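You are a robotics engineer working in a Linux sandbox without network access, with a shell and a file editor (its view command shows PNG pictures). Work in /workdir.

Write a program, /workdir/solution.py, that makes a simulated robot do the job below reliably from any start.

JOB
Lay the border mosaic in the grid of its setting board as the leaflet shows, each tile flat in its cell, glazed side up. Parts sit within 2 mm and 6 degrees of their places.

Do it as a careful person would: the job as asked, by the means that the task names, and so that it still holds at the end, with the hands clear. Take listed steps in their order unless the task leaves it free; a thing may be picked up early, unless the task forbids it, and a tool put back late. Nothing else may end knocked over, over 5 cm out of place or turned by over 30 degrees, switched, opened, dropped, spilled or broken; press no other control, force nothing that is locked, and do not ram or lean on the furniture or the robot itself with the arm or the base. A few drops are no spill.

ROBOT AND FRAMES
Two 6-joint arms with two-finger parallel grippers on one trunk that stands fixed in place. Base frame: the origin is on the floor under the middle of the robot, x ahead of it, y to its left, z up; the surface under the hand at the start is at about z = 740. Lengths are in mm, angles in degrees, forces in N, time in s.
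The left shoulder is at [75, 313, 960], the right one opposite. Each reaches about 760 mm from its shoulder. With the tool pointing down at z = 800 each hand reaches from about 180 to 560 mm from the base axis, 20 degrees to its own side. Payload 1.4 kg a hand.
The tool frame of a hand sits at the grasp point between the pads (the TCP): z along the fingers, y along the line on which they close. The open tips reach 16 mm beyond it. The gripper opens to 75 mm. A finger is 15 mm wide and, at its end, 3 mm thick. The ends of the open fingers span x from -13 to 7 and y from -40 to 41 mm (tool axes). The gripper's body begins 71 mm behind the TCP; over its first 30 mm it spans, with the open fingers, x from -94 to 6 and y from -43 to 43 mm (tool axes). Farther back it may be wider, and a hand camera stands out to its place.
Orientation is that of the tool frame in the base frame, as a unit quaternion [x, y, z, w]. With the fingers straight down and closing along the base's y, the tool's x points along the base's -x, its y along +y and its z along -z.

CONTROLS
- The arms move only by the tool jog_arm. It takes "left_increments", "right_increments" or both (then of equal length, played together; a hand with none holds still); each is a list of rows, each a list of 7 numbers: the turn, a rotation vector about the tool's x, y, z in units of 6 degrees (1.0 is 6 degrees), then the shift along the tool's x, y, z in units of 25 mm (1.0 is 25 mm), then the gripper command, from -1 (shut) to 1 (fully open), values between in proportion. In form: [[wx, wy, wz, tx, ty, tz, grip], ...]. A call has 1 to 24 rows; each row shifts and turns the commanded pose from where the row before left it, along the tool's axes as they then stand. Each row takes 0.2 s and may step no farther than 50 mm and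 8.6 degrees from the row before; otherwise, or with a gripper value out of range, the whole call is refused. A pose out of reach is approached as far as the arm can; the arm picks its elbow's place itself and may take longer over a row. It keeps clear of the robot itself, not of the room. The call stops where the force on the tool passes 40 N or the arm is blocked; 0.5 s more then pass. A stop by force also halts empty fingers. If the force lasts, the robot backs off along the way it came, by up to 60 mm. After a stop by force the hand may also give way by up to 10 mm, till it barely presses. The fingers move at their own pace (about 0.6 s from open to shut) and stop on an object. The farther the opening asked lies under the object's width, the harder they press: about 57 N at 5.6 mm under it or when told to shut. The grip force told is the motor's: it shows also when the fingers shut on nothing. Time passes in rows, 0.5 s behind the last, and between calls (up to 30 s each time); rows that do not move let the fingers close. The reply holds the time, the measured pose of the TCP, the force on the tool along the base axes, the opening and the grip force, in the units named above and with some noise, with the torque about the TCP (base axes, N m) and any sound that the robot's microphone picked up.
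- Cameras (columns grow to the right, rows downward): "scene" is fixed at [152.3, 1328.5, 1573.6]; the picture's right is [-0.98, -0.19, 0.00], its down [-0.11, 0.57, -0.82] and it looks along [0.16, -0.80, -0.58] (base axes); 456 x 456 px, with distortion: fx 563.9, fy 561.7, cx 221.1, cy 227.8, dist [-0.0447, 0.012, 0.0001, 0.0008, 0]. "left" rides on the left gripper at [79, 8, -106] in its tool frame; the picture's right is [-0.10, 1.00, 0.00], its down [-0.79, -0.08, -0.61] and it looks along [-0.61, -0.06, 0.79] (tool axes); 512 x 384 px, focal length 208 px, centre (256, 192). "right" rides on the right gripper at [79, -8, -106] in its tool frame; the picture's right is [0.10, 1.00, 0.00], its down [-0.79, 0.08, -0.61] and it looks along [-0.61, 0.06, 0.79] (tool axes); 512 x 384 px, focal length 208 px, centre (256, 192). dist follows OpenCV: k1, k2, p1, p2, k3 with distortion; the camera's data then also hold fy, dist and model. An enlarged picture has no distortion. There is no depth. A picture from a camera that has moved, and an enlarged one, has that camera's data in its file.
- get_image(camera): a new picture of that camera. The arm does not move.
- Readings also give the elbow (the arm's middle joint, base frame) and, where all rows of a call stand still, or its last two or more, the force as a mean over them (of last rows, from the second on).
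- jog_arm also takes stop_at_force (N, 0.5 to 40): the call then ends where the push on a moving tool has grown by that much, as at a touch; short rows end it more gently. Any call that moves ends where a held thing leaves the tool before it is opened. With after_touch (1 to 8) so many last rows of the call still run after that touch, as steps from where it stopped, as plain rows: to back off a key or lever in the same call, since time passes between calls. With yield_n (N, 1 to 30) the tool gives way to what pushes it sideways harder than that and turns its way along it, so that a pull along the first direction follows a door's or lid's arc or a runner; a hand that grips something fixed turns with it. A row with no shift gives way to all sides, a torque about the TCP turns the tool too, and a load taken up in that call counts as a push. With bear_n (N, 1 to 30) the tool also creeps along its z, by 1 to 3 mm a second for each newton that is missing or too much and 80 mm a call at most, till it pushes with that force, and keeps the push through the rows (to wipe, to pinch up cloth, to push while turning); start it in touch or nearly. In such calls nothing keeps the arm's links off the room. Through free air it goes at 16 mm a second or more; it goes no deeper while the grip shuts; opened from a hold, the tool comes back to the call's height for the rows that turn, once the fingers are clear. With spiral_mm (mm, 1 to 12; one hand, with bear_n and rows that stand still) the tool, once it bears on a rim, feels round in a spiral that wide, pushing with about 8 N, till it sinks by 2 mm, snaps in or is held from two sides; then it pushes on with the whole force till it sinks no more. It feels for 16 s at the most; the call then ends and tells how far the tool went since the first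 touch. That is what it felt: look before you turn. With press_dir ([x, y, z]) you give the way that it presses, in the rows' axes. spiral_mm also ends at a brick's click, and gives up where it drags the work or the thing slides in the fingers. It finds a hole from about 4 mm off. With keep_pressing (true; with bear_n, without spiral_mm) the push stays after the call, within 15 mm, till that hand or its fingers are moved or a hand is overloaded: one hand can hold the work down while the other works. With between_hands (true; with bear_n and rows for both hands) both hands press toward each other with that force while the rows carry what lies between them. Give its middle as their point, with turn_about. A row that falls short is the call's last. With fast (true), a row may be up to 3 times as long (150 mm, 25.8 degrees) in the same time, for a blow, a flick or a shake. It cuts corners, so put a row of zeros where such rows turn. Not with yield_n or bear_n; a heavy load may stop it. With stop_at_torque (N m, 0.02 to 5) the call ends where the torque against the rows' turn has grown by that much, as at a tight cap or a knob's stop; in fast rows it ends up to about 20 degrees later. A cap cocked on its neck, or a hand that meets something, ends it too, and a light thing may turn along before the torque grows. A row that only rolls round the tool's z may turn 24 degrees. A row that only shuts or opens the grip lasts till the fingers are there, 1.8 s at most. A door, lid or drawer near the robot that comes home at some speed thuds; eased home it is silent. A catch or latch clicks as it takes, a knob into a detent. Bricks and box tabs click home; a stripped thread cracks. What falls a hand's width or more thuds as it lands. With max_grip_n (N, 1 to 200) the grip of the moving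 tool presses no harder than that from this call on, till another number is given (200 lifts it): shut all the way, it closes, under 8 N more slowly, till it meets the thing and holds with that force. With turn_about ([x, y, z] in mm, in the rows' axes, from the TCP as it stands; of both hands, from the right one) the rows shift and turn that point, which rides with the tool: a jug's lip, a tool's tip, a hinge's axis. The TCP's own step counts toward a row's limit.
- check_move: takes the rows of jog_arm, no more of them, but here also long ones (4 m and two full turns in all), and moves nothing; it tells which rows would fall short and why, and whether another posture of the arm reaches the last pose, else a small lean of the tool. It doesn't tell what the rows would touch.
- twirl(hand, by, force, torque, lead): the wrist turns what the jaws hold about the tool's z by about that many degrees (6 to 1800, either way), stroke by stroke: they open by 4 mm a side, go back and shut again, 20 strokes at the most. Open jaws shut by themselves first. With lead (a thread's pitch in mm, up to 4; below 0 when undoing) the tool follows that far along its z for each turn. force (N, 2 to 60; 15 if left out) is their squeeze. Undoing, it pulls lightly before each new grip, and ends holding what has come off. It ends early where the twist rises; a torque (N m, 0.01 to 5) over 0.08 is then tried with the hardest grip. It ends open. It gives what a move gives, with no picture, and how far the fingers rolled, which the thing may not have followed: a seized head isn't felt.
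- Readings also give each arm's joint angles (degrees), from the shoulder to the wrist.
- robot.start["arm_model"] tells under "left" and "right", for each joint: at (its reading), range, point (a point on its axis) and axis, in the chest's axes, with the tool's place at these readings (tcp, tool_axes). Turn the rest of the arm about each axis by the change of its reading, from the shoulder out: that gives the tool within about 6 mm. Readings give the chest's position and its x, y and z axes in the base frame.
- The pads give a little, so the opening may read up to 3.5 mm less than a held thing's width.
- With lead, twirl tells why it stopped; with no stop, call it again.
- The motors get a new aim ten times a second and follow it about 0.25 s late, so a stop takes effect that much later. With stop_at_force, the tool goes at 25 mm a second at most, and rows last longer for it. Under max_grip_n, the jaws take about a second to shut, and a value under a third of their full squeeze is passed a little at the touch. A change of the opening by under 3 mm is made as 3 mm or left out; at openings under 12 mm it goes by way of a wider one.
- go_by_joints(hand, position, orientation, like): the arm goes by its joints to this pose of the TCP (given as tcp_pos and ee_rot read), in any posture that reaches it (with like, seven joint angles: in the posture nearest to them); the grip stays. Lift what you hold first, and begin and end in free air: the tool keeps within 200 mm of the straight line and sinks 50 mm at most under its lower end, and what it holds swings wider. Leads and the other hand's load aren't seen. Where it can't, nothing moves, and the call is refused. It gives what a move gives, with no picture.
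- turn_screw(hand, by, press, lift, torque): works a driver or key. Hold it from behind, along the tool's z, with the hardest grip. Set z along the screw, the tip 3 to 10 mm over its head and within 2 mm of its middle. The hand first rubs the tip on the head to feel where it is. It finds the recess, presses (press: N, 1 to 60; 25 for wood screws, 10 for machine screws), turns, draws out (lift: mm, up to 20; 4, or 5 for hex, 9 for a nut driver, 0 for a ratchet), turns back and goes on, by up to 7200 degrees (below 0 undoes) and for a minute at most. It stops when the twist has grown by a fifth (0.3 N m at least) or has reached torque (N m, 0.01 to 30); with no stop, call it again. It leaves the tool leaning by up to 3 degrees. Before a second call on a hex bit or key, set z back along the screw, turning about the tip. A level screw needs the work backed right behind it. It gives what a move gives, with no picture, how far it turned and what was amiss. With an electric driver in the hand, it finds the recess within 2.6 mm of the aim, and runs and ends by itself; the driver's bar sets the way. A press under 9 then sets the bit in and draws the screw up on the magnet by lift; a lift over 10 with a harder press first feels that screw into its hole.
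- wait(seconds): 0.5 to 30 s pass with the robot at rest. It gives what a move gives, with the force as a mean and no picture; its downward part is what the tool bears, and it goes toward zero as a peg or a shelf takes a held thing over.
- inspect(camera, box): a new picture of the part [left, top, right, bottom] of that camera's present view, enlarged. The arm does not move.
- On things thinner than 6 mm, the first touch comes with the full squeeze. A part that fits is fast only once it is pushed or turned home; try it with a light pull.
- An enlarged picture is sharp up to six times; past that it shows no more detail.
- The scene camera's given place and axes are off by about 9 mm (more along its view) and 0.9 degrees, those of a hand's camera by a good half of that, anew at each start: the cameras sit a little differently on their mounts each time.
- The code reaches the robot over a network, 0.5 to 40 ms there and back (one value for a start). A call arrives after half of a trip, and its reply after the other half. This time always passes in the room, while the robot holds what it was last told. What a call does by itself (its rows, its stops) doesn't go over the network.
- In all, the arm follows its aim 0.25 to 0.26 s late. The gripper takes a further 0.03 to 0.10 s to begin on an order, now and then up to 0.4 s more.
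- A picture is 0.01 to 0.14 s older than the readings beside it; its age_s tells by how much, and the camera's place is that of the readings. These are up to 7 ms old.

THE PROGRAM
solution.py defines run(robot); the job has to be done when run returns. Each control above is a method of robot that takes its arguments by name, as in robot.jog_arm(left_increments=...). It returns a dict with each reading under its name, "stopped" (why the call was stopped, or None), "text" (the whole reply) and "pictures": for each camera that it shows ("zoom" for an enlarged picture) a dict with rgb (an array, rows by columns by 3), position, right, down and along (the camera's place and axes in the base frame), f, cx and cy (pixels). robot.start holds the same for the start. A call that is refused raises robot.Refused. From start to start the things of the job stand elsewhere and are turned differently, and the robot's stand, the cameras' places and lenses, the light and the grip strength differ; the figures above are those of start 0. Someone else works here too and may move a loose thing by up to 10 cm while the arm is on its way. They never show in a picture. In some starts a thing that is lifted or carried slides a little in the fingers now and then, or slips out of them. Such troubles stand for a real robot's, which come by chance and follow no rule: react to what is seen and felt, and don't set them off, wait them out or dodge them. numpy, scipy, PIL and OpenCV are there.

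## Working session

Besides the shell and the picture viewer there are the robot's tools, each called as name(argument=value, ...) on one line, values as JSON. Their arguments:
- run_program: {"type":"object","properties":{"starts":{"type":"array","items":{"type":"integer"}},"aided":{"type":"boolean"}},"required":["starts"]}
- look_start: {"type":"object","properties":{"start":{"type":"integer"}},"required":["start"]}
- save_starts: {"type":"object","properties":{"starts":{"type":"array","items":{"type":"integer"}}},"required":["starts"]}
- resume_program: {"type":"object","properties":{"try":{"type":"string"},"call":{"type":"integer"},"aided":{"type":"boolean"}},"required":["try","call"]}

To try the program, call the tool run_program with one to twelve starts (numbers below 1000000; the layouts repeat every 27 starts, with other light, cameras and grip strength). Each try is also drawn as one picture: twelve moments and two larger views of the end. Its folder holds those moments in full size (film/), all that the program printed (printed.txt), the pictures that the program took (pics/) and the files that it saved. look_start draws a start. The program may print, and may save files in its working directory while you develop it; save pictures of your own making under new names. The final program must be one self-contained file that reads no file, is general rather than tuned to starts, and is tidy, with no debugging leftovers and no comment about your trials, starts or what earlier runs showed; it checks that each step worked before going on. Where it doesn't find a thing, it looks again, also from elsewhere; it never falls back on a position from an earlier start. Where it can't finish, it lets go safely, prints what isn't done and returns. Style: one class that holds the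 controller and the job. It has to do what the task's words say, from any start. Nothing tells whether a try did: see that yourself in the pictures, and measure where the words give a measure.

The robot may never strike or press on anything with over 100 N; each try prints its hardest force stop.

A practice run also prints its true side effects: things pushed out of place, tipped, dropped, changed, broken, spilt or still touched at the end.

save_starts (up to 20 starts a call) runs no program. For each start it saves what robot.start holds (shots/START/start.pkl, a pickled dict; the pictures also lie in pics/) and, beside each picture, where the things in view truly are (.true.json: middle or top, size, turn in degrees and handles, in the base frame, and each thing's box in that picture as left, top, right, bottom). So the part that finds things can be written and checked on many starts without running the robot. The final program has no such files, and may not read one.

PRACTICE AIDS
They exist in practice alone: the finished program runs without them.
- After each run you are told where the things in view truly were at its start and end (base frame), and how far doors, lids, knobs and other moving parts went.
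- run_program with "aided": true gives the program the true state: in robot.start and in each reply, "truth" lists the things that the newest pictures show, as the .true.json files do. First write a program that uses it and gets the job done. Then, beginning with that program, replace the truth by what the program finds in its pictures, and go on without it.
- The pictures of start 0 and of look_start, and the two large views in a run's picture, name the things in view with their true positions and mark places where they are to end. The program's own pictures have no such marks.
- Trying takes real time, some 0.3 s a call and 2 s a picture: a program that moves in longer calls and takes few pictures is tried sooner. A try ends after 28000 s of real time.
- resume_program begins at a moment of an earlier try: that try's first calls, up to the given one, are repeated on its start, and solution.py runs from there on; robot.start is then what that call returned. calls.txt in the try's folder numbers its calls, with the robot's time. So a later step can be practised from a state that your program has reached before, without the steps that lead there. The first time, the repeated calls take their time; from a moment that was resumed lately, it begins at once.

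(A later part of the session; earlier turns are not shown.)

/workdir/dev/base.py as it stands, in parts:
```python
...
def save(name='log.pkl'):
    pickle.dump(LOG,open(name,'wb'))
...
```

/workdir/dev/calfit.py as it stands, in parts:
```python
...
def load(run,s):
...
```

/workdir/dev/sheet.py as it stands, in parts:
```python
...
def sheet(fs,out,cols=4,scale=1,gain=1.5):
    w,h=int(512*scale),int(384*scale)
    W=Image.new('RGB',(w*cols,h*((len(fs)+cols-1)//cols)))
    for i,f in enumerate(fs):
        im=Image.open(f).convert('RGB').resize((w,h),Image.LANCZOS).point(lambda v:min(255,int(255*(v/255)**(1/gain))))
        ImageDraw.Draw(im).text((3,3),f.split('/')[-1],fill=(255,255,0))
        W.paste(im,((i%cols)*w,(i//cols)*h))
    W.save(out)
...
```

```bash
cd /workdir; cat dev/calfit.py; ls runs/005_start0 runs/005_start0/pics | head -100; ls shots/0 shots/0/pics
```

```text
import sys;sys.path.insert(0,'dev')
exec(open('dev/kin.py').read());exec(open('dev/base.py').read());exec(open('dev/vis0.py').read())
from scipy.optimize import least_squares
np.set_printoptions(precision=2,suppress=True,linewidth=220)
def se3(x): return mk(Rot.from_rotvec(np.radians(x[3:])).as_matrix(),x[:3])
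def load(run,s):
    st=pickle.load(open(f'shots/{s}/start.pkl','rb'));K=Kin(st,'left')
    L=pickle.load(open(f'runs/{run}_start{s}/log.pkl','rb'));V=[];prev=None
    M=[]
    for r in L:
        if r['hand']!='left':continue
        if 'left_tcp_pos' in r: prev=globals().get('cur');globals()['cur']=np.array(r['left_joint angles'])[IDX]
        if 'T' in r and r['n']>220 and r['e']<.075:
            c=r['pictures']['left'];rd=r['read']
            V.append(dict(tag=r['tag'],C=camT(c),T=r['T'],q=cur,dq=cur-prev,tool=mk(Rot.from_quat(rd['left_ee_rot']).as_matrix(),rd['left_tcp_pos'])))
            M.append(np.linalg.inv(V[-1]['tool'])@V[-1]['C'])
    M0=mk(Rot.from_matrix(np.array(M)[:,:3,:3]).mean().as_matrix(),np.array(M)[:,:3,3].mean(0))
    for v in V:
        t=v['C']@np.linalg.inv(M0);v['q']=K.ik(t[:3,3],t[:3,:3],v['q'])
    return K,M0,V
def grav(K,q):
    p,R,J,A,P=K.fk(q,True)
    ms=[(1.5,(P[1]+P[2])/2,1),(1.0,(P[2]+P[3])/2,2),(.5,P[3],2),(.4,P[4],3),(.4,P[5],4),(.8,p-R[:,2]*100-R[:,0]*35,5)]
    t=np.zeros(6)
    for m,x,k in ms:
        for j in range(k+1): t[j]+=A[j]@np.cross(x-P[j],[0,0,-9.81*m])/1000
    return t
if __name__=='__main__':
  for s in (0,1,4):
    K,M0,V=load('006',s);print(s,len(V));print(M0)
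    for v in V: v['g']=grav(K,v['q'])
    B0=V[0]['C']@V[0]['T'];y0=np.degrees(np.arctan2(B0[1,0],B0[0,0]))
    def res(x,full=False):
        o=[];B=se3(np.r_[x[:3],0,0,x[3]])
        for v in V:
            q=v['q']+x[4:10]+x[16:22]*v['g']-x[22:28]*np.clip(v['dq']/.5,-1,1)
            p,R,J,_,_=K.fk(q,True);a=mk(R,p);b=B@np.linalg.inv(v['T'])@np.linalg.inv(M0@se3(x[10:16]))
            e=np.r_[b[:3,3]-a[:3,3],np.degrees(Rot.from_matrix(b[:3,:3]@R.T).as_rotvec())]
            if full: o.append(np.r_[e,np.degrees(np.linalg.solve(J,np.r_[e[:3],np.radians(e[3:])])),v['dq'],v['g']])
            else:o.append(e*[1,1,1,4,4,4])
        if full:return np.array(o)
        return np.r_[np.ravel(o),x[4:10]/5,x[10:13]/10,x[13:16]/1,x[16:22]/5,x[22:28]/2,(x[2]-760)/1]
    x=np.r_[B0[:3,3],y0,np.zeros(24)];x=least_squares(res,x).x
    print('B',x[:4],'off',x[4:10],'cam',x[10:16],'\ncomp',x[16:22],'lash',x[22:28]);r=res(x,True);print('rms',r[:,:12].std(0))
    if s==4: print(r[:,:18])
runs/005_start0:
calls.txt
film
film.png
log.pkl
pics
printed.txt
solution.py

runs/005_start0/pics:
000_left.json
000_left.png
000_right.json
000_right.png
000_scene.json
000_scene.png
003_left.json
003_left.png
004_zoom.json
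004_zoom.png
005_zoom.json
005_zoom.png
006_zoom.json
006_zoom.png
007_zoom.json
007_zoom.png
008_zoom.json
008_zoom.png
010_left.json
010_left.png
011_zoom.json
011_zoom.png
014_left.json
014_left.png
015_zoom.json
015_zoom.png
017_left.json
017_left.png
018_zoom.json
018_zoom.png
023_left.json
023_left.png
024_zoom.json
024_zoom.png
026_left.json
026_left.png
027_zoom.json
027_zoom.png
032_left.json
032_left.png
033_zoom.json
033_zoom.png
037_left.json
037_left.png
038_zoom.json
038_zoom.png
043_left.json
043_left.png
044_zoom.json
044_zoom.png
049_left.json
049_left.png
050_zoom.json
050_zoom.png
054_left.json
054_left.png
055_zoom.json
055_zoom.png
060_left.json
060_left.png
061_zoom.json
061_zoom.png
065_left.json
065_left.png
066_zoom.json
066_zoom.png
shots/0:
pics
start.pkl

shots/0/pics:
000_left.json
000_left.png
000_left.true.json
000_right.json
000_right.png
000_right.true.json
000_scene.json
000_scene.png
000_scene.true.json
```

View /workdir/start0/pics/000_scene.png

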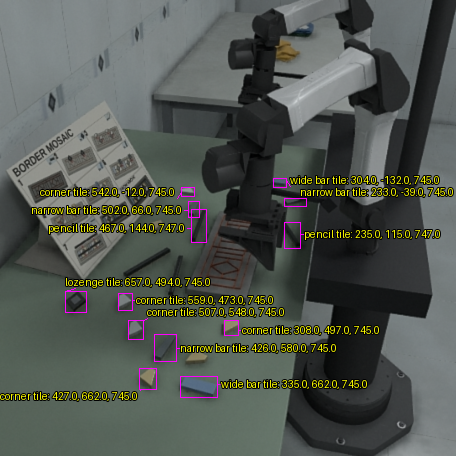

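```bash
cd /workdir; cat dev/sheet.py; cat runs/005_start0/solution.py | tail -50; ls runs/003_start0/pics runs/004_start0/pics | head -80; ls pics
```

```text
import sys,glob
from PIL import Image,ImageDraw
def sheet(fs,out,cols=4,scale=1,gain=1.5):
    w,h=int(512*scale),int(384*scale)
    W=Image.new('RGB',(w*cols,h*((len(fs)+cols-1)//cols)))
    for i,f in enumerate(fs):
        im=Image.open(f).convert('RGB').resize((w,h),Image.LANCZOS).point(lambda v:min(255,int(255*(v/255)**(1/gain))))
        ImageDraw.Draw(im).text((3,3),f.split('/')[-1],fill=(255,255,0))
        W.paste(im,((i%cols)*w,(i//cols)*h))
    W.save(out)
if __name__=='__main__':
    run,a,b=sys.argv[1],int(sys.argv[2]),int(sys.argv[3])
    run=glob.glob(f'runs/{run}*')[0]
    fs=[f for f in sorted(glob.glob(run+'/pics/*.png'),key=lambda f:int(f.split('/')[-1].split('_')[0])) if a<=int(f.split('/')[-1].split('_')[0])<=b]
    sheet(fs,'pics/z.png',int(sys.argv[4]) if len(sys.argv)>4 else 4,float(sys.argv[5]) if len(sys.argv)>5 else 1)
        r=s.r.jog_arm(**{s.n+'_increments':rows},**k)
        s.rec(r,tag,time.time()-t);return r
    def go(s,p,R=None,n=None,g=None,tag='',hold=0,**k):
        rows=s.rows(p,s.R if R is None else R,n,g)+[[0,0,0,0,0,0,s.g]]*hold
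        while len(rows)>24:
            s.jog(rows[:24]);rows=rows[24:]
        return s.jog(rows,tag,**k)
    def rec(s,r,tag='',dt=0):
        n=s.n;s.last=r
        s.mp=np.array(r[n+'_tcp_pos']);s.mR=Rot.from_quat(r[n+'_ee_rot']).as_matrix()
        e=np.degrees(Rot.from_matrix(s.mR@s.R.T).as_rotvec())
        print(tag,n[0],'t',r['time_s'],'cmd',s.p.round(1),'err',(s.mp-s.p).round(1),e.round(2),'F',r[n+'_contact_force'],'w',r[n+'_width'],r[n+'_grasp_force'],'q',r[n+'_joint angles'],r['stopped'],list(r.get('pictures',{})),round(dt,2))
        LOG.append(dict(tag=tag,hand=n,cmd_p=s.p.copy(),cmd_R=s.R.copy(),**r))
    def pic(s,box=None,tag=''):
        r=s.r.get_image(camera=s.n) if box is None else s.r.inspect(camera=s.n,box=box)
        LOG.append(dict(tag=tag,hand=s.n,cmd_p=s.p.copy(),cmd_R=s.R.copy(),**r));return r
def save(name='log.pkl'):
    pickle.dump(LOG,open(name,'wb'))
def px(r,P,name=None):
    c=r['pictures'][name or list(r['pictures'])[0]];d=np.array(P)-c['position']
    return np.array([c['cx']+c['f']*(d@c['right'])/(d@c['along']),c['cy']+c['f']*(d@c['down'])/(d@c['along'])])
def box(c,z):
    w,h=256/z,192/z;x=min(max(c[0],w),512-w);y=min(max(c[1],h),384-h)
    return [x-w,y-h,x+w,y+h]
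def run(robot):
    L=H(robot,'left');K=Kin(robot.start,'left')
    def go(p,R,**k):
        q=K.ik(np.array(p,float),R)
        if not K.ok(q): print('skip',p,q);return False
        L.go(p,R,**k);return True
    go([380,300,900],down());
    go([400,280,805],down(),tag='ribs');L.pic()
    for c in [(256,40),(256,110),(330,90),(180,90)]: L.pic(box(c,6))
    L.pic(box((256,100),2))
    for g in [0,-.5,-1]:
        L.go(L.p,g=g,hold=4);L.pic();L.pic(box((256,190),4))
    L.go(L.p,g=1,hold=3)
    go([400,280,830],down())
    for yaw in [45,90]:
        go([380,260,820],down(yaw));L.pic();L.pic(box((256,130),2))
    go([380,260,850],down(0))
    for t in [(308,497),(335,662),(426,580),(507,548),(467,144),(402,-4)]:
        yaw=np.degrees(np.arctan2(t[1]-300,t[0]-60));u=np.array([np.cos(np.radians(yaw)),np.sin(np.radians(yaw)),0])
        go(np.array([*t,850])-10*u,down(yaw,8,yaw))
        go(np.array([*t,785])-5*u,down(yaw,8,yaw),tag='tile');r=L.pic()
        L.pic(box(px(r,[*t,745]),3.5))
        go(np.array([*t,850])-10*u,down(yaw,8,yaw))
    go([450,250,900],down(0,10));r=L.pic()
    L.pic(box((256,270),3))
    save()
runs/003_start0/pics:
000_left.json
000_left.png
000_right.json
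000_right.png
000_scene.json
000_scene.png
001_zoom.json
001_zoom.png
002_zoom.json
002_zoom.png
003_zoom.json
003_zoom.png
004_zoom.json
004_zoom.png
005_zoom.json
005_zoom.png
006_zoom.json
006_zoom.png
007_zoom.json
007_zoom.png
008_zoom.json
008_zoom.png
009_zoom.json
009_zoom.png

runs/004_start0/pics:
000_left.json
000_left.png
000_right.json
000_right.png
000_scene.json
000_scene.png
007_left.json
007_left.png
009_left.json
009_left.png
011_left.json
011_left.png
012_zoom.json
012_zoom.png
hands.png
scenes.png
z.png
z1.png
```

```bash
cd /workdir; python3 - <<'E'
import sys;sys.path.insert(0,'dev')
from sheet import sheet
d='runs/005_start0/pics/'
sheet([d+x for x in ['003_left.png','008_zoom.png','033_zoom.png','038_zoom.png','044_zoom.png','050_zoom.png','055_zoom.png','065_left.png','018_zoom.png']],'pics/z.png',3,1)
sheet(['runs/004_start0/pics/012_zoom.png','runs/004_start0/pics/011_left.png','runs/004_start0/pics/009_left.png','runs/004_start0/pics/007_left.png'],'pics/z1.png',2,1.5)
E
```

```text
(no output)
```

View /workdir/pics/z.png

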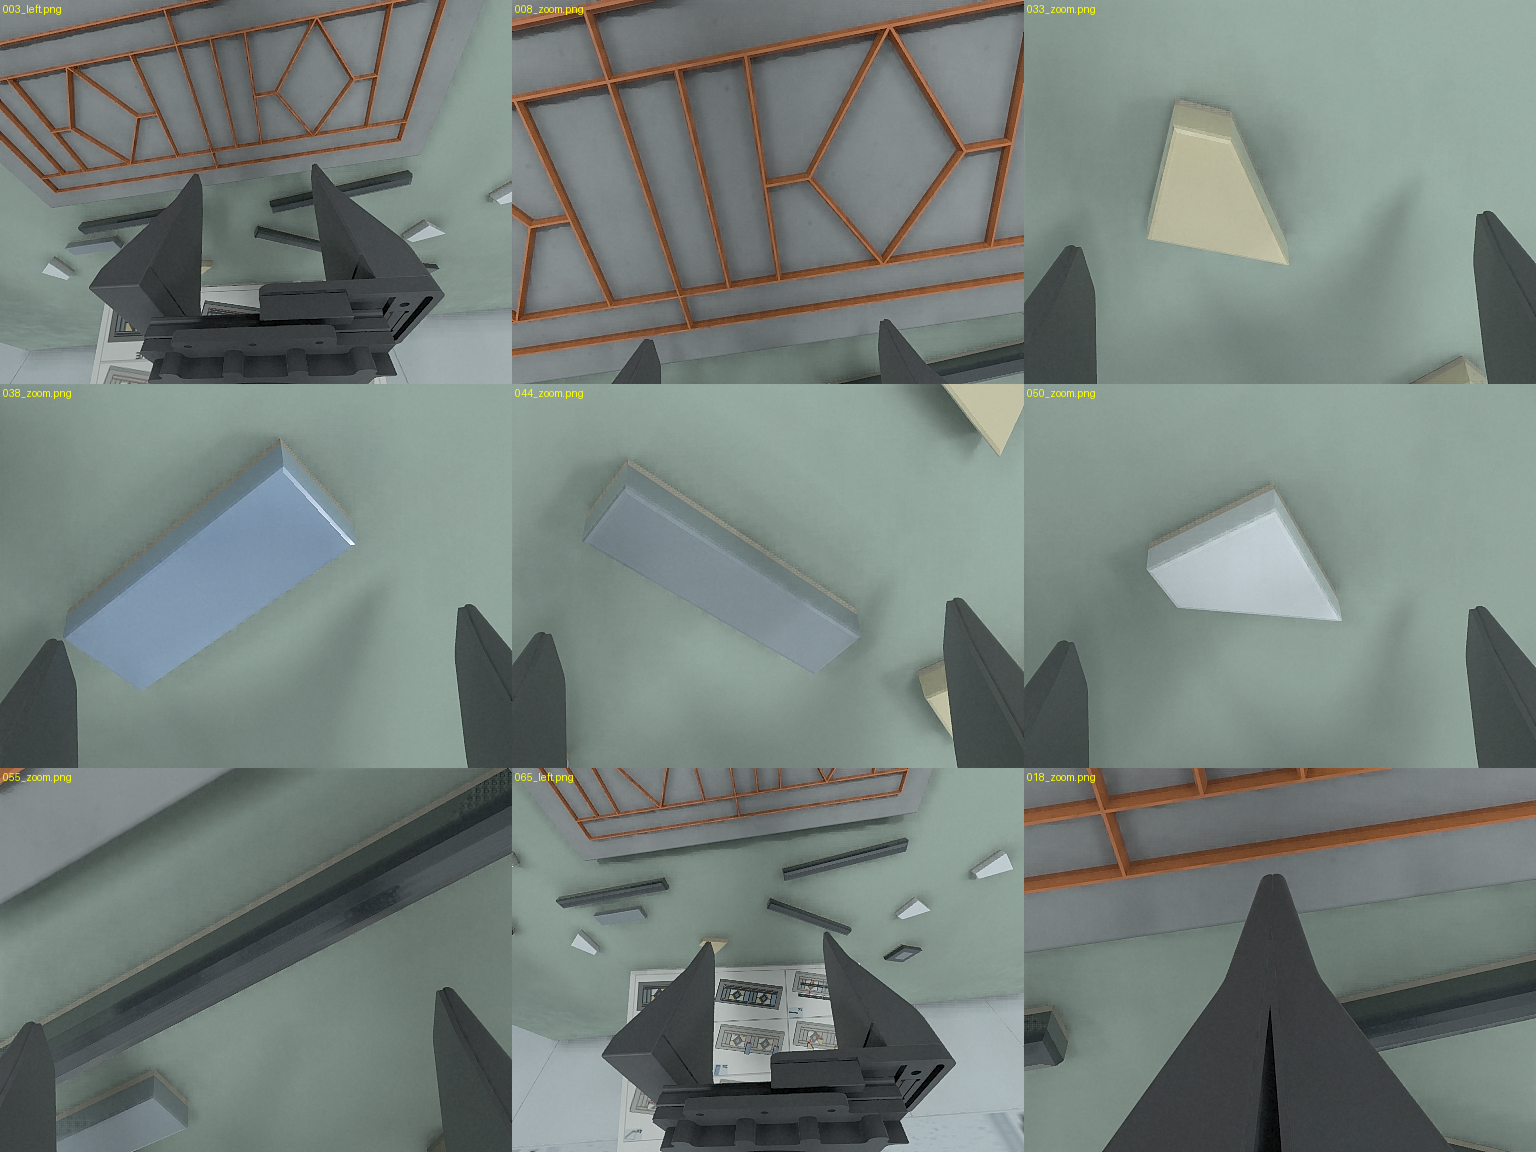

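View /workdir/pics/z1.png

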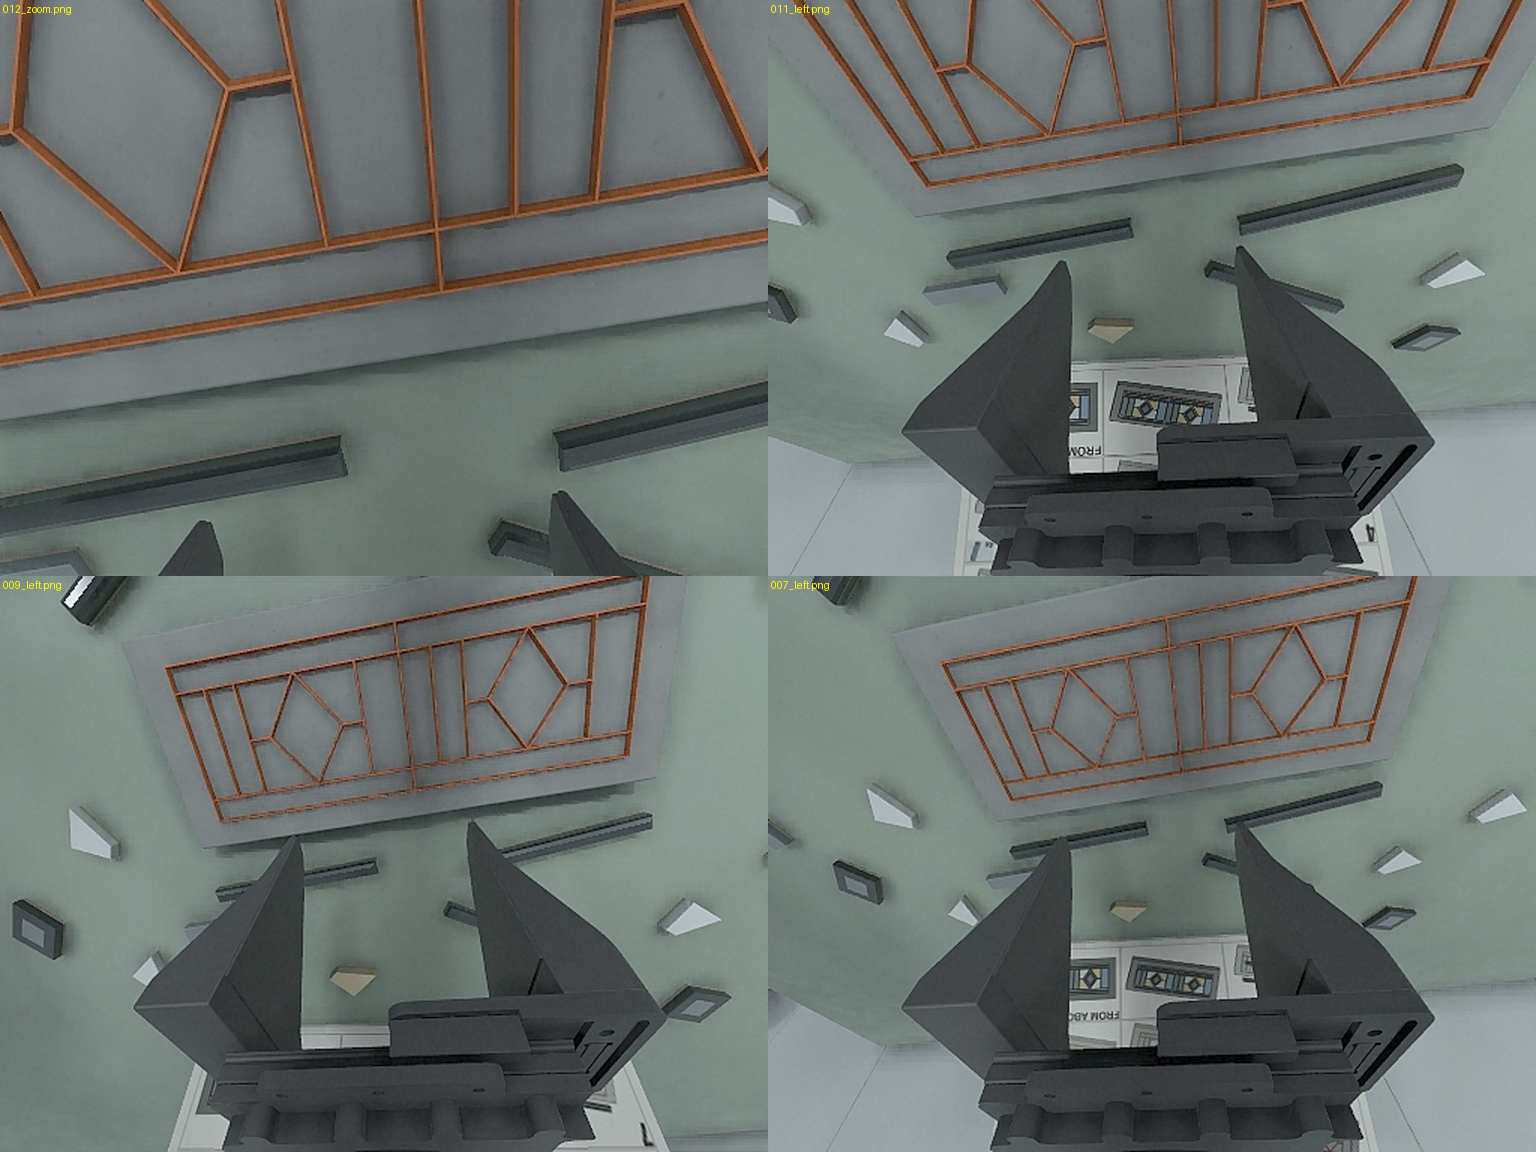

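```bash
cd /workdir; python3 - <<'E'
import json,glob,numpy as np,pickle
print(open('shots/0/pics/000_scene.true.json').read()[:700])
for s in range(14):
    T={}
    for f in glob.glob(f'shots/{s}/pics/*.true.json'):
        d=json.load(open(f));d=d if isinstance(d,list) else d.get('things',d)
        for t in d:
            p=t.get('middle') or t.get('top');T[tuple(p[:2])]=t['name'][:4]
    o=[]
    for p,n in T.items():
        rl=np.hypot(p[0]-60,p[1]-300);rr=np.hypot(p[0]-60,p[1]+300)
        if rl>500:o.append(f"{n}{'L' if rl<rr else 'R'}{min(rl,rr):.0f}")
    print(s,len(T),' '.join(o))
st=pickle.load(open('shots/0/start.pkl','rb'));print(st['arm_model']['left'])
E
python3 - <<'E'
import sys;sys.path.insert(0,'/workdir/dev')
from PIL import Image
W=Image.new('RGB',(456*4,456*3))
for i,s in enumerate([1,2,3,4,5,6,7,8,9,10,11,12]):
    W.paste(Image.open(f'/workdir/shots/{s}/pics/000_scene.png').point(lambda v:int(255*(v/255)**.7)),((i%4)*456,(i//4)*456))
W.save('/workdir/pics/z.png')
E
```

```text
{"time_s": 0.0, "things": [{"name": "wide bar tile", "centre": [304.0, -132.0, 745.0], "size": [24.0, 64.0, 11.0], "yaw": 87.0, "tilt": 0, "foot_top_z": [740.0, 751.0], "box": [273, 178, 286, 187]}, {"name": "lozenge tile", "centre": [479.0, -101.0, 745.0], "size": [44.0, 62.0, 11.0], "yaw": -88.0, "tilt": 0, "foot_top_z": [740.0, 751.0]}, {"name": "narrow bar tile", "centre": [426.0, 580.0, 745.0], "size": [16.0, 64.0, 11.0], "yaw": -11.0, "tilt": 0, "foot_top_z": [740.0, 751.0], "box": [154, 334, 176, 361]}, {"name": "narrow bar tile", "centre": [502.0, 66.0, 745.0], "size": [16.0, 64.0, 11.0], "yaw": -178.0, "tilt": 0, "foot_top_z": [740.0, 751.0], "box": [188, 201, 199, 217]}, {"name": "Traceback (most recent call last):
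  File "<stdin>", line 8, in <module>
TypeError: 'NoneType' object is not subscriptable
```

View /workdir/pics/z.png

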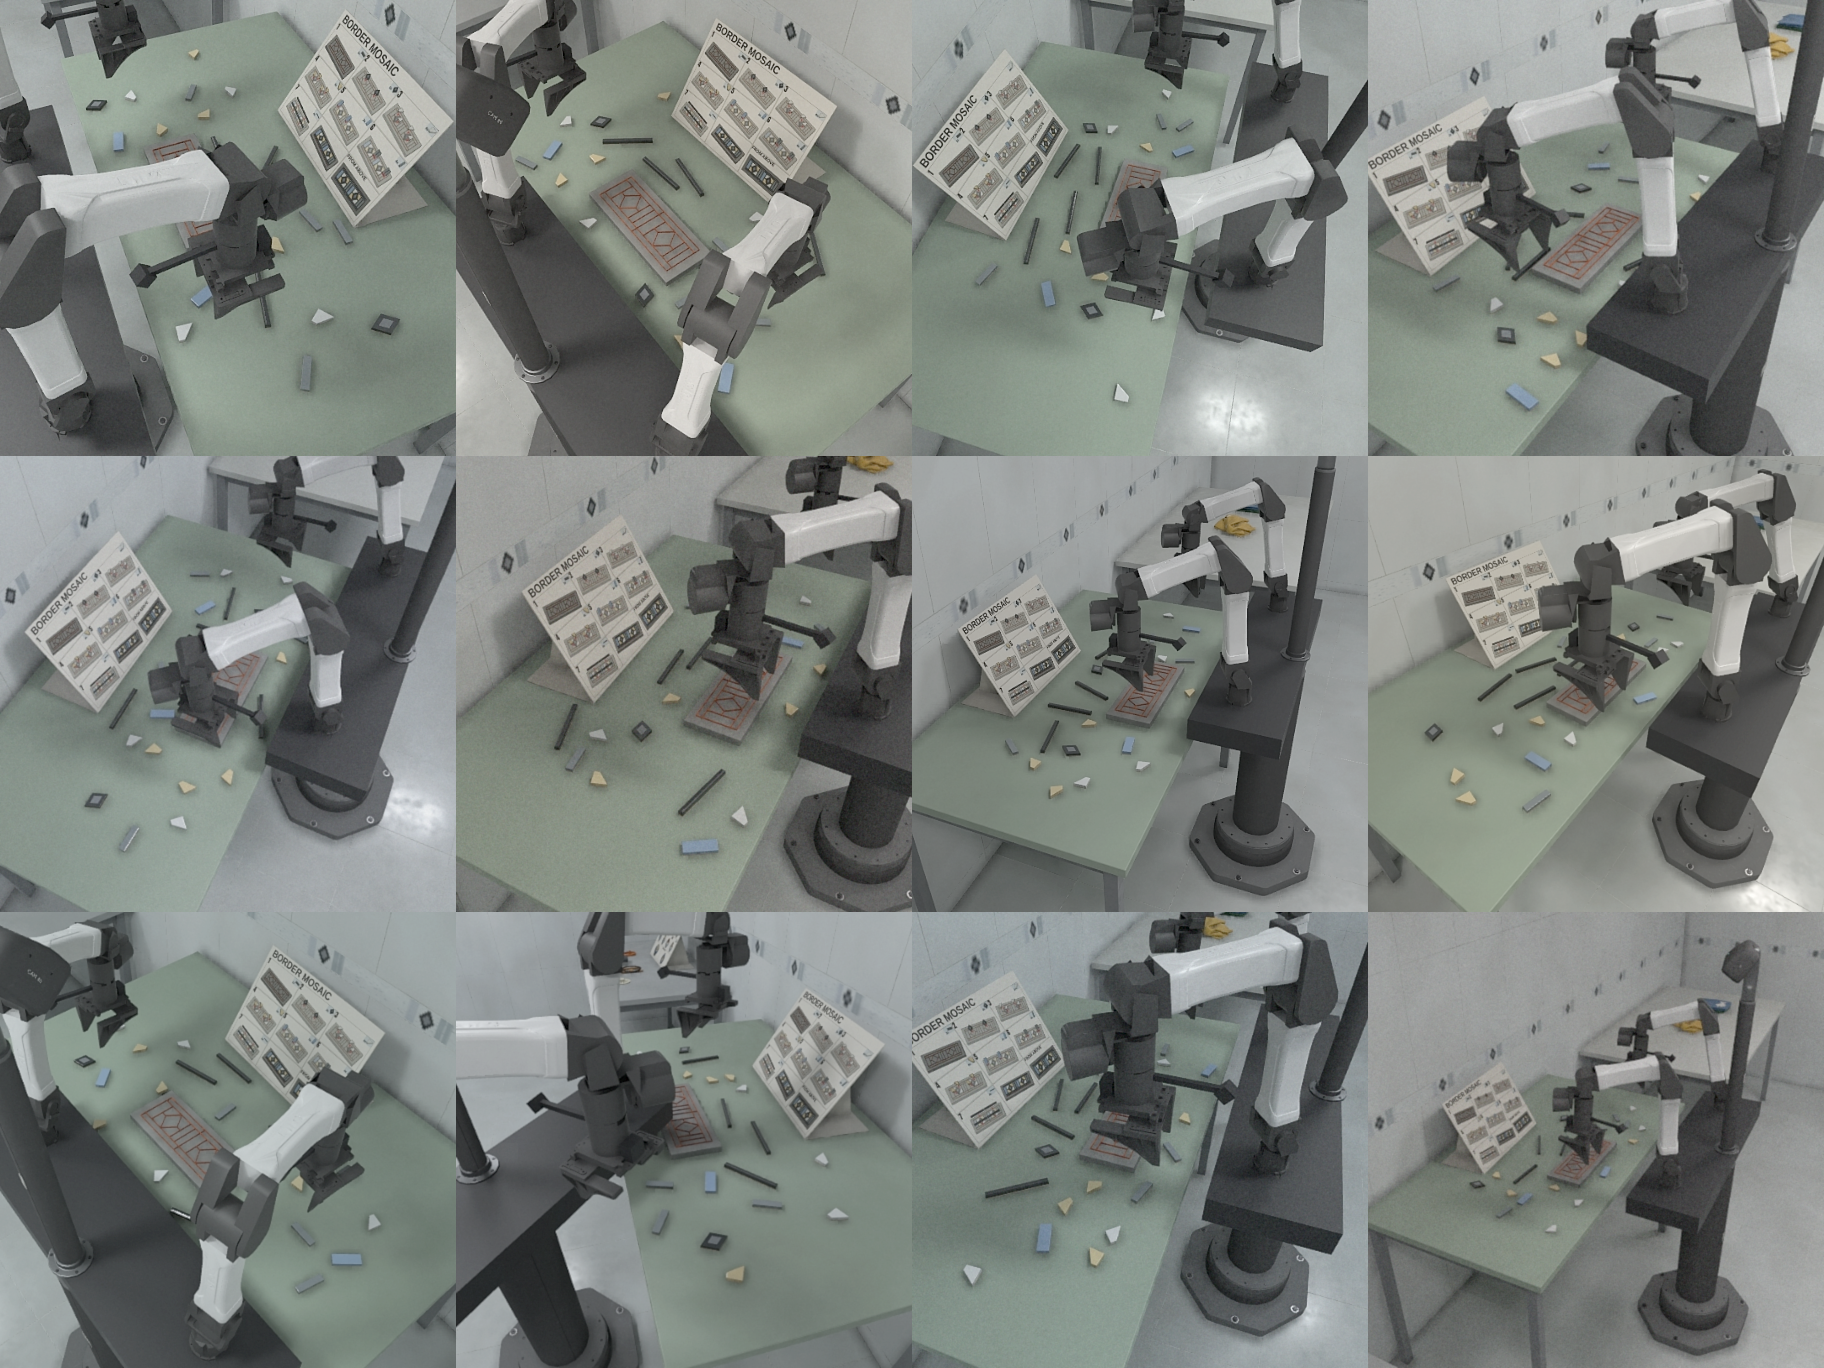

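```bash
cd /workdir; python3 - <<'E'
import json,glob,numpy as np,pickle
for s in range(14):
    T={}
    for f in glob.glob(f'shots/{s}/pics/*.true.json'):
        for t in json.load(open(f))['things']:
            p=t['centre'];T[tuple(p[:2])]=t['name'][:3]
    o=[]
    for p,n in T.items():
        rl=np.hypot(p[0]-60,p[1]-300);rr=np.hypot(p[0]-60,p[1]+300)
        if rl>500:o.append(f"{n}{'L' if rl<rr else 'R'}{min(rl,rr):.0f}")
    print(s,len(T),' '.join(o))
st=pickle.load(open('shots/0/start.pkl','rb'));print(st['arm_model']['left']); print(st['arm_model']['right']['point'])
E
```

```text
0 16 lozR464 narL500 corR561 corL515 lozL628 narR368 corL511 corL528
1 16 widR334 lozR579 narL504 narR649 corR245 corR473 corL646 penR407 narR395 narR623 corL586
2 16 widR213 corR466 corL583 corL660 penR607 narR363
3 16 lozR586 narL671 narR282 corR513 corR358 penL518 penL560 widL506 narR356
4 16 widR500 lozR511 narL521 narR549 corR280 corR202 narR389 narR342
5 16 widR561 narL531 narR589 corR305 corR502 penR483 lozL581
6 16 lozL530 narL602 corR306 corR478 corL551 narR614 corL563
7 16 widR295 lozL527 narL619 narR513 corR407 corL564 penR593 narR436
8 16 lozR477 narL610 corL576 penL565 lozL686 narR380 corL518
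9 16 widR368 lozR562 narR266 corR480 penL543 narR350 narR343 corL525 corL523
10 16 corL539 corL567 lozL600
11 16 widR248 lozR514 narR367 corR375 corR569 penL605 penL537 narR484 corL604
12 16 lozR652 narL554 narR377 corR321 corR403 corL639 penR547 penL559 lozL689 narR492 narR434
13 16 lozL585 narL563 narR336 corR550 corL580 penR428 penR537 narR227
{'at': [-42.09, 4.5, 0.0, 103.89, 71.38, 90.28, -41.94], 'range': [[-148.0, 173.0], [-88.0, 118.0], [0.0, 0.0], [2.0, 175.0], [-88.0, 88.0], [2.0, 178.0], [-118.0, 118.0]], 'point': [[60.0, 300.0, -40.9], [74.9, 313.4, 0.0], [74.9, 313.4, 0.0], [90.2, 327.3, 263.2], [276.8, 495.8, 242.8], [306.3, 522.5, 169.0], [277.0, 496.2, 133.5]], 'axis': [[0.0, 0.0, -1.0], [-0.6703, 0.7421, 0.0], [0.0, 0.0, 0.0], [-0.6703, 0.7421, 0.0], [-0.6703, 0.7421, 0.0], [0.7421, 0.6703, 0.0041], [0.0003, -0.0064, 1.0]], 'slides': [False, False, False, False, False, False, False], 'tcp': [233.0, 497.0, 2.6], 'tool_axes': [[-1.0, -0.0026, 0.0003], [-0.0026, 1.0, 0.0064], [-0.0003, 0.0064, -1.0]]}
[[60.0, -300.0, -40.9], [76.8, -289.2, 0.0], [76.8, -289.2, 0.0], [148.4, -243.1, 249.9], [360.5, -106.8, 242.8], [393.5, -85.6, 168.6], [360.1, -106.9, 133.5]]
```

```bash
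cd /workdir; python3 dev/calfit.py 2>&1 | grep -E "^B|^comp|^rms|^[0-9]"; cat runs/006_start0/solution.py | sed -n '/^def run/,$p'; python3 - <<'E'
import pickle
st=pickle.load(open('/workdir/shots/0/start.pkl','rb'));print(st.keys()); print({k:v for k,v in st['pictures']['left'].items() if k!='rgb'})
E
```

```text
0 24
B [367.96 275.88 760.09 -89.15] off [ 0.   -0.58  0.07 -2.84  2.09 -2.46] cam [ 1.22 -0.71  5.21  0.16 -0.23 -0.07] 
comp [-0.    0.03  0.04  1.08  1.07 -0.08] lash [0.14 0.04 0.03 0.04 0.04 0.1 ]
rms [0.41 1.35 0.29 0.07 0.11 0.11 0.21 0.17 0.25 0.19 0.08 0.23]
1 37
B [411.79 144.76 760.27 -90.43] off [ 0.   -0.97  0.87 -2.17 -1.43 -1.93] cam [-0.77 -1.98  3.92 -0.06  0.07  0.15] 
comp [ 0.    0.05 -0.01  1.1  -1.19  0.63] lash [ 0.04  0.03 -0.01  0.    0.07  0.09]
rms [0.4  0.71 0.49 0.12 0.08 0.12 0.11 0.11 0.14 0.12 0.12 0.09]
4 28
B [362.24 112.01 760.38  90.24] off [-0.    0.73 -2.04  0.44 -0.45 -4.96] cam [-0.97  0.16 -5.25 -0.38  0.06  0.29] 
comp [-0.   -0.02  0.21  0.51 -0.48 -0.75] lash [0.25 0.09 0.06 0.08 0.15 0.17]
rms [0.99 2.45 0.69 0.15 0.17 0.16 0.39 0.38 0.53 0.3  0.15 0.42]
def run(robot):
    L=H(robot,'left');K=Kin(robot.start,'left');Rr=H(robot,'right')
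    Rr.go([300,-450,960],down(-20))
    c=robot.start['pictures']['left'];b=np.median(back(c,camT(c),orange_pts(c),765),axis=0);print('rough',b)
    def go(p,R,**k):
        q=K.ik(np.array(p,float),R)
        if not K.ok(q,8): print('skip',p,q);return False
        r=L.go(p,R,**k)
        if 'short by' in r['text']:
            print('SHORT',r['text'][-400:]);L.p=L.mp.copy();L.R=L.mR.copy()
        return True
    go([b[0]+40,b[1],910],down())
    c=L.pic()['pictures']['left'];T,n,e=findboard(c);B=camT(c)@T;print(B,n,e);b=B[:3,3]
    def shot(tag):
        nonlocal B
        r=L.pic(tag=tag);c=r['pictures']['left'];T,n,e=fitboard(c,np.linalg.inv(camT(c))@B,[7,7,5,4,3,2,1,1])
        if n>80 and e<.1: B=camT(c)@T
        LOG[-1].update(T=T,n=n,e=e,read={k:v for k,v in L.last.items() if k.startswith('left')},truth=None)
        Bk=camT(c)@T;print('  ->',n,round(e,3),Bk[:3,3].round(2),Rot.from_matrix(Bk[:3,:3]).as_euler('xyz',degrees=True).round(2))
    rng=np.random.default_rng(1)
    for yaw in [0,30,60,90,90,75,45,15,-15,-40,-60,-60,-30,0]:
        for k in range(2):
            R=down(yaw+rng.uniform(-8,8),rng.uniform(0,18)*k,rng.uniform(0,360))
            p=b+[rng.uniform(-30,40),rng.uniform(-90,90),rng.uniform(55,120)]-R[:,0]*35
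            if go(p,R): shot('cal')
    go(b+[0,-40,70],down(60));go(b+[0,-30,50],down(80));shot('cal')
    for d in [(8,0,0),(-8,0,0),(0,8,0),(0,-8,0),(0,0,8),(0,0,-8)]:
        L.go(L.p+d);shot('lash')
    for a in [3,-3]:
        L.go(L.p,Rot.from_euler('z',a,degrees=True).as_matrix()@L.R);shot('lash')
    for a in [3,-3]:
        L.go(L.p,Rot.from_euler('x',a,degrees=True).as_matrix()@L.R);shot('lash')
    for a in [3,-3]:
        L.go(L.p,Rot.from_euler('y',a,degrees=True).as_matrix()@L.R);shot('lash')
    for r in LOG:
        for c in r.get('pictures',{}).values(): c.pop('rgb',None)
    save()
dict_keys(['stopped', 'text', 'time_s', 'left_tcp_pos', 'left_ee_rot', 'left_contact_force', 'left_moment', 'left_width', 'left_grasp_force', 'left_joint angles', 'left_elbow', 'right_tcp_pos', 'right_ee_rot', 'right_contact_force', 'right_moment', 'right_width', 'right_grasp_force', 'right_joint angles', 'right_elbow', 'chest position', 'chest axes', 'pictures', 'arm_model'])
{'position': array([ 153.5,  503.5, 1069. ]), 'right': array([0.0938, 0.9956, 0.0063]), 'down': array([ 0.7875, -0.0781,  0.6114]), 'along': array([ 0.6092, -0.0524, -0.7913]), 'f': 207.8, 'cx': 256.0, 'cy': 192.0, 'age_s': 0.082}
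```

```bash
cd /workdir; sed -n '/^def run/,$p' runs/008_start4/solution.py; cat dev/micro.py; python3 dev/micro.py 2>&1 | head -70
```

```text
def run(robot):
    import builtins;builtins.print=lambda *a,**k:None
    L=H(robot,'left');K=Kin(robot.start,'left');Rr=H(robot,'right')
    Rr.go([300,-450,960],down(-20))
    L.go([370,220,850],down(60));L.go([370,220,810],down(80),hold=2)
    for k in range(3): L.go(L.p,tag='zero')
    for k in range(10): L.go(L.p+[.02,0,0],tag='x.02')
    for k in range(14): L.go(L.p+[.2,0,0],tag='x.2')
    for k in range(14): L.go(L.p+[-.2,0,0],tag='-x.2')
    for k in range(14): L.go(L.p+[0,.2,0],tag='y.2')
    for k in range(14): L.go(L.p+[0,-.2,0],tag='-y.2')
    for n in (1,4,10):
        for k in range(5):
            L.go(L.p+[0,0,8],n=2,tag='up');L.go(L.p-[0,0,8],n=n,tag=f'down{n}')
    for k in range(4):
        L.go(L.p+[0,0,8],n=2,tag='up');L.go(L.p-[0,0,8],n=4,tag=f'downF',stop_at_force=6)
    rng=np.random.default_rng(0)
    for k in range(8):
        t=L.mp+rng.uniform(-3,3,3)
        for i in range(6):
            L.go(L.p+(t-L.mp)*(1 if i==0 else .7),tag=f'loop');LOG[-1]['t']=t
    save()
import sys,pickle,numpy as np
np.set_printoptions(precision=2,suppress=True,linewidth=220)
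from scipy.spatial.transform import Rotation as Rot
last=None
for r in pickle.load(open(sys.argv[1]+'/log.pkl','rb')):
    if r['hand']!='left':continue
    p=np.array(r['left_tcp_pos']);e=np.degrees(Rot.from_matrix(Rot.from_quat(r['left_ee_rot']).as_matrix()@r['cmd_R'].T).as_rotvec())
    print(r['tag'],r['time_s'],p-r['t'] if 't' in r else p,'e',(p-r['cmd_p']).round(1),e.round(1),r['left_contact_force'],r['stopped'] or '')
Traceback (most recent call last):
  File "/workdir/dev/micro.py", line 5, in <module>
    for r in pickle.load(open(sys.argv[1]+'/log.pkl','rb')):
                              ~~~~~~~~^^^
IndexError: list index out of range
```

```bash
cd /workdir; python3 dev/micro.py runs/008_start4 | sed -n '14,44p;72,128p' | cut -c1-100 | awk '{$2="";print}' | sed 's/\[[^[]*$//'
```

```text
x.02  [371. 222.4 809.7] e [ 0.8 2.4 -0.3] [ 0. 0.2 -0.2] 
x.02  [371. 222.4 809.7] e [ 0.8 2.4 -0.3] [ 0. 0.2 -0.2] 
x.2  [370.9 221.5 809.9] e [ 0.5 1.5 -0.1] [ 0. 0.2 -0.2] 
x.2  [370.7 221.5 809.9] e [ 0.1 1.5 -0.1] [ 0. 0.2 -0.2] 
x.2  [370.8 220.6 809.8] e [ 0. 0.6 -0.2] [ 0. 0.2 -0.2] 
x.2  [370.8 220.6 809.8] e [-0.2 0.6 -0.2] [ 0. 0.2 -0.2] 
x.2  [371.1 220.3 810.1] e [-0.1 0.3 0.1] [ 0. 0.2 -0.1] 
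x.2  [371.1 220.3 810.1] e [-0.3 0.3 0.1] [ 0.1 0.1 -0.2] 
x.2  [371.1 220.9 809.2] e [-0.5 0.9 -0.8] [ 0. 0.2 -0.1] 
x.2  [371.1 220.9 809.3] e [-0.7 0.9 -0.7] [ 0. 0.2 -0.1] 
x.2  [371. 220.4 809.2] e [-1. 0.4 -0.8] [ 0. 0.2 -0.1] 
x.2  [371.5 220.9 809.3] e [-0.7 0.9 -0.7] [0. 0.2 0. ] 
x.2  [371.5 220.8 809.3] e [-0.9 0.8 -0.7] [0.1 0.1 0. ] 
x.2  [371.8 220.3 809.5] e [-0.8 0.3 -0.5] [ 0.1 0.1 -0.1] 
x.2  [371.8 220.3 809.5] e [-1. 0.3 -0.5] [ 0.1 0.1 -0.1] 
x.2  [371.8 220.3 809.5] e [-1.2 0.3 -0.5] [ 0.1 0.1 -0.1] 
-x.2  [371.9 220.3 809.5] e [-0.9 0.3 -0.5] [ 0.1 0.1 -0.1] 
-x.2  [371.9 220.4 809.6] e [-0.7 0.4 -0.4] [ 0.1 0.1 -0.1] 
-x.2  [371.9 220.4 809.6] e [-0.5 0.4 -0.4] [ 0.1 0.1 -0.1] 
-x.2  [371.9 220.4 809.6] e [-0.3 0.4 -0.4] [ 0.1 0.1 -0.1] 
-x.2  [371.9 220.4 809.6] e [-0.1 0.4 -0.4] [ 0.1 0.1 -0.1] 
-x.2  [371.9 220.4 809.6] e [ 0.1 0.4 -0.4] [ 0.1 0.1 -0.1] 
-x.2  [371.9 220.4 809.6] e [ 0.3 0.4 -0.4] [ 0.1 0.1 -0.1] 
-x.2  [371.9 220.4 809.6] e [ 0.5 0.4 -0.4] [ 0.1 0.1 -0.1] 
-x.2  [371.9 220.4 809.6] e [ 0.7 0.4 -0.4] [ 0.1 0.1 -0.1] 
-x.2  [370.8 220.2 809.5] e [-0.2 0.2 -0.5] [ 0. 0.2 -0.1] 
-x.2  [370.9 220.6 809.9] e [ 0.1 0.6 -0.1] [0.1 0.1 0. ] 
-x.2  [370.9 220.6 809.9] e [ 0.3 0.6 -0.1] [0.1 0.1 0. ] 
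-x.2  [370.9 220.6 809.9] e [ 0.5 0.6 -0.1] [0.1 0.1 0. ] 
-x.2  [370. 221.3 808.8] e [-0.2 1.3 -1.2] [0. 0.2 0.1] 
y.2  [369.1 221. 808.7] e [-1.1 0.8 -1.3] [0. 0.3 0. ] 
up  [369.7 221.3 817. ] e [-0.5 1.3 -1. ] [ 0.1 0.1 -0.1] 
down1  [370.1 221. 809.6] e [-0.1 1. -0.4] [0.1 0.1 0. ] 
up  [370.1 220.1 816.4] e [-0.1 0.1 -1.6] [ 0. 0.2 -0.1] 
down1  [370.2 220.4 809.8] e [ 0. 0.4 -0.2] [ 0.1 0.1 -0.1] 
up  [370. 219.8 817.4] e [-0.2 -0.2 -0.6] [ 0. 0.2 -0.1] 
down1  [369.4 219.4 811.6] e [-0.8 -0.6 1.6] [ 0.1 0.1 -0.1] 
up  [370.1 221. 816.9] e [-0.1 1. -1.1] [0. 0.2 0. ] 
down1  [370.2 219.9 810.9] e [ 0. -0.1 0.9] [ 0. -0. 0.] 
up  [370.4 220.1 816.5] e [ 0.2 0.1 -1.5] [0. 0.2 0. ] 
down1  [370.1 219.8 810.9] e [-0.1 -0.2 0.9] [ 0. -0. 0.] 
up  [370.6 220.9 816.8] e [ 0.4 0.9 -1.2] [0. 0.2 0. ] 
down4  [370.8 220.7 809.3] e [ 0.6 0.7 -0.7] [0. 0.2 0. ] 
up  [370.5 220.1 816.9] e [ 0.3 0.1 -1.1] [0. 0.2 0. ] 
down4  [371.2 220.7 810. ] e [1. 0.7 0. ] [ 0. -0. 0.] 
up  [370.2 221.1 817.4] e [ 0. 1.1 -0.6] [0. 0.2 0. ] 
down4  [369.1 221.3 811.4] e [-1.1 1.3 1.4] [ 0. -0. 0.] 
up  [369.9 220.7 816.8] e [-0.3 0.7 -1.2] [0. 0.2 0. ] 
down4  [370. 220.7 810.2] e [-0.2 0.7 0.2] [ 0. -0. 0.] 
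up  [369.3 221. 817.8] e [-0.9 1. -0.2] [0. 0.2 0. ] 
down4  [369.2 221. 811. ] e [-1. 1. 1.] [0. 0.2 0. ] 
up  [369.8 220.6 816.4] e [-0.4 0.6 -1.6] [ 0. 0.2 -0.1] 
down10  [370.6 220.6 810.2] e [0.4 0.6 0.2] [0. 0.2 0.2] 
up  [370.2 220.5 817.4] e [ 0. 0.5 -0.6] [0. 0.2 0. ] 
down10  [371. 220.5 811.1] e [0.8 0.5 1.1] [0. 0.2 0. ] 
up  [370.5 220.7 817.5] e [ 0.3 0.7 -0.5] [0. 0.2 0. ] 
down10  [370.1 221. 811.1] e [-0.1 1. 1.1] [0. 0.2 0. ] 
up  [369.4 221.1 816.6] e [-0.8 1.1 -1.4] [0. 0.2 0. ] 
down10  [369.8 220.4 809.8] e [-0.4 0.4 -0.2] [ 0. 0.2 -0.1] 
up  [369.9 220.1 817.2] e [-0.3 0.1 -0.8] [ 0. 0.2 -0.1] 
down10  [369.9 220.8 809.7] e [-0.3 0.8 -0.3] [0. 0.2 0. ] 
up  [369.6 220.5 816.6] e [-0.6 0.5 -1.4] [0. 0.2 0. ] 
downF  [369.8 221. 810.8] e [-0.4 1. 0.8] [0.1 0.1 0. ] 
up  [370. 221.4 817.4] e [-0.2 1.4 -0.6] [0. 0.2 0.2] 
downF  [369.7 220.9 810.2] e [-0.5 0.9 0.2] [0.1 0.1 0. ] 
up  [369.6 220.3 818. ] e [-0.6 0.3 0. ] [ 0. 0.2 -0.1] 
downF  [369.8 220.5 810.7] e [-0.4 0.5 0.7] [ 0.1 0.1 -0.1] 
up  [369.9 220.3 816.9] e [-0.3 0.3 -1.1] [ 0. 0.2 -0.1] 
downF  [370.3 219.7 810.1] e [ 0.1 -0.3 0.1] [ 0. 0.2 -0.1] 
loop  [-0.12 0.88 0.45] e [-0. 0.6 0.6] [ 0. 0.2 -0.1] 
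loop  [-0.02 0.38 -0.05] e [-0. 0.7 0.4] [ 0. 0.2 -0.1] 
loop  [ 0.08 -0.22 -0.45] e [ 0.1 0.4 -0.1] [ 0. 0.2 -0.1] 
loop  [ 0.08 -0.22 -0.55] e [ 0.1 0.2 -0.5] [ 0. 0.2 -0.1] 
loop  [ 0.08 -0.02 0.05] e [ 0.2 0.3 -0.3] [ 0.1 0.1 -0.1] 
loop  [ 0.08 -0.02 0.05] e [ 0.2 0.2 -0.2] [ 0.1 0.1 -0.1] 
loop  [ 0.7 -0.38 -0.38] e [ 0.9 -0.1 -0.6] [0. 0.2 0. ] 
loop  [0.4 0.22 0.02] e [ 1.1 0.2 -0.5] [ 0. -0. 0.] 
loop  [-0.8 0.52 0.62] e [0.2 0.7 0.2] [0. 0.2 0. ] 
loop  [-0.7 0.42 0.52] e [-0.2 0.9 0.5] [0. 0.2 0. ] 
loop  [ 0.3 -0.38 0.52] e [0.3 0.4 0.9] [ 0. -0. 0.] 
loop  [-0.1 0.52 -0.98] e [ 0.1 1. -0.3] [0. 0.2 0. ] 
loop  [-0.64 -0.38 -0.46] e [-0.6 0.7 -0.7] [0. 0.2 0. ] 
loop  [ 0.46 0.12 -0.36] e [ 0.1 0.9 -1. ] [0. 0.2 0. ] 
loop  [ 0.46 0.02 -0.26] e [ 0.4 0.9 -1.1] [0. 0.2 0. ] 
loop  [-0.44 -0.68 -0.36] e [-0.2 0.2 -1.4] [0. 0.2 0. ] 
loop  [-0.34 -0.18 0.84] e [-0.4 0.2 -0.4] [0. 0.2 0. ] 
loop  [-0.14 0.02 0.54] e [-0.4 0.3 -0.2] [0. 0.2 0. ] 
loop  [0.19 1.2 0.18] e [-0.2 1.5 0. ] [0. 0.2 0. ] 
```

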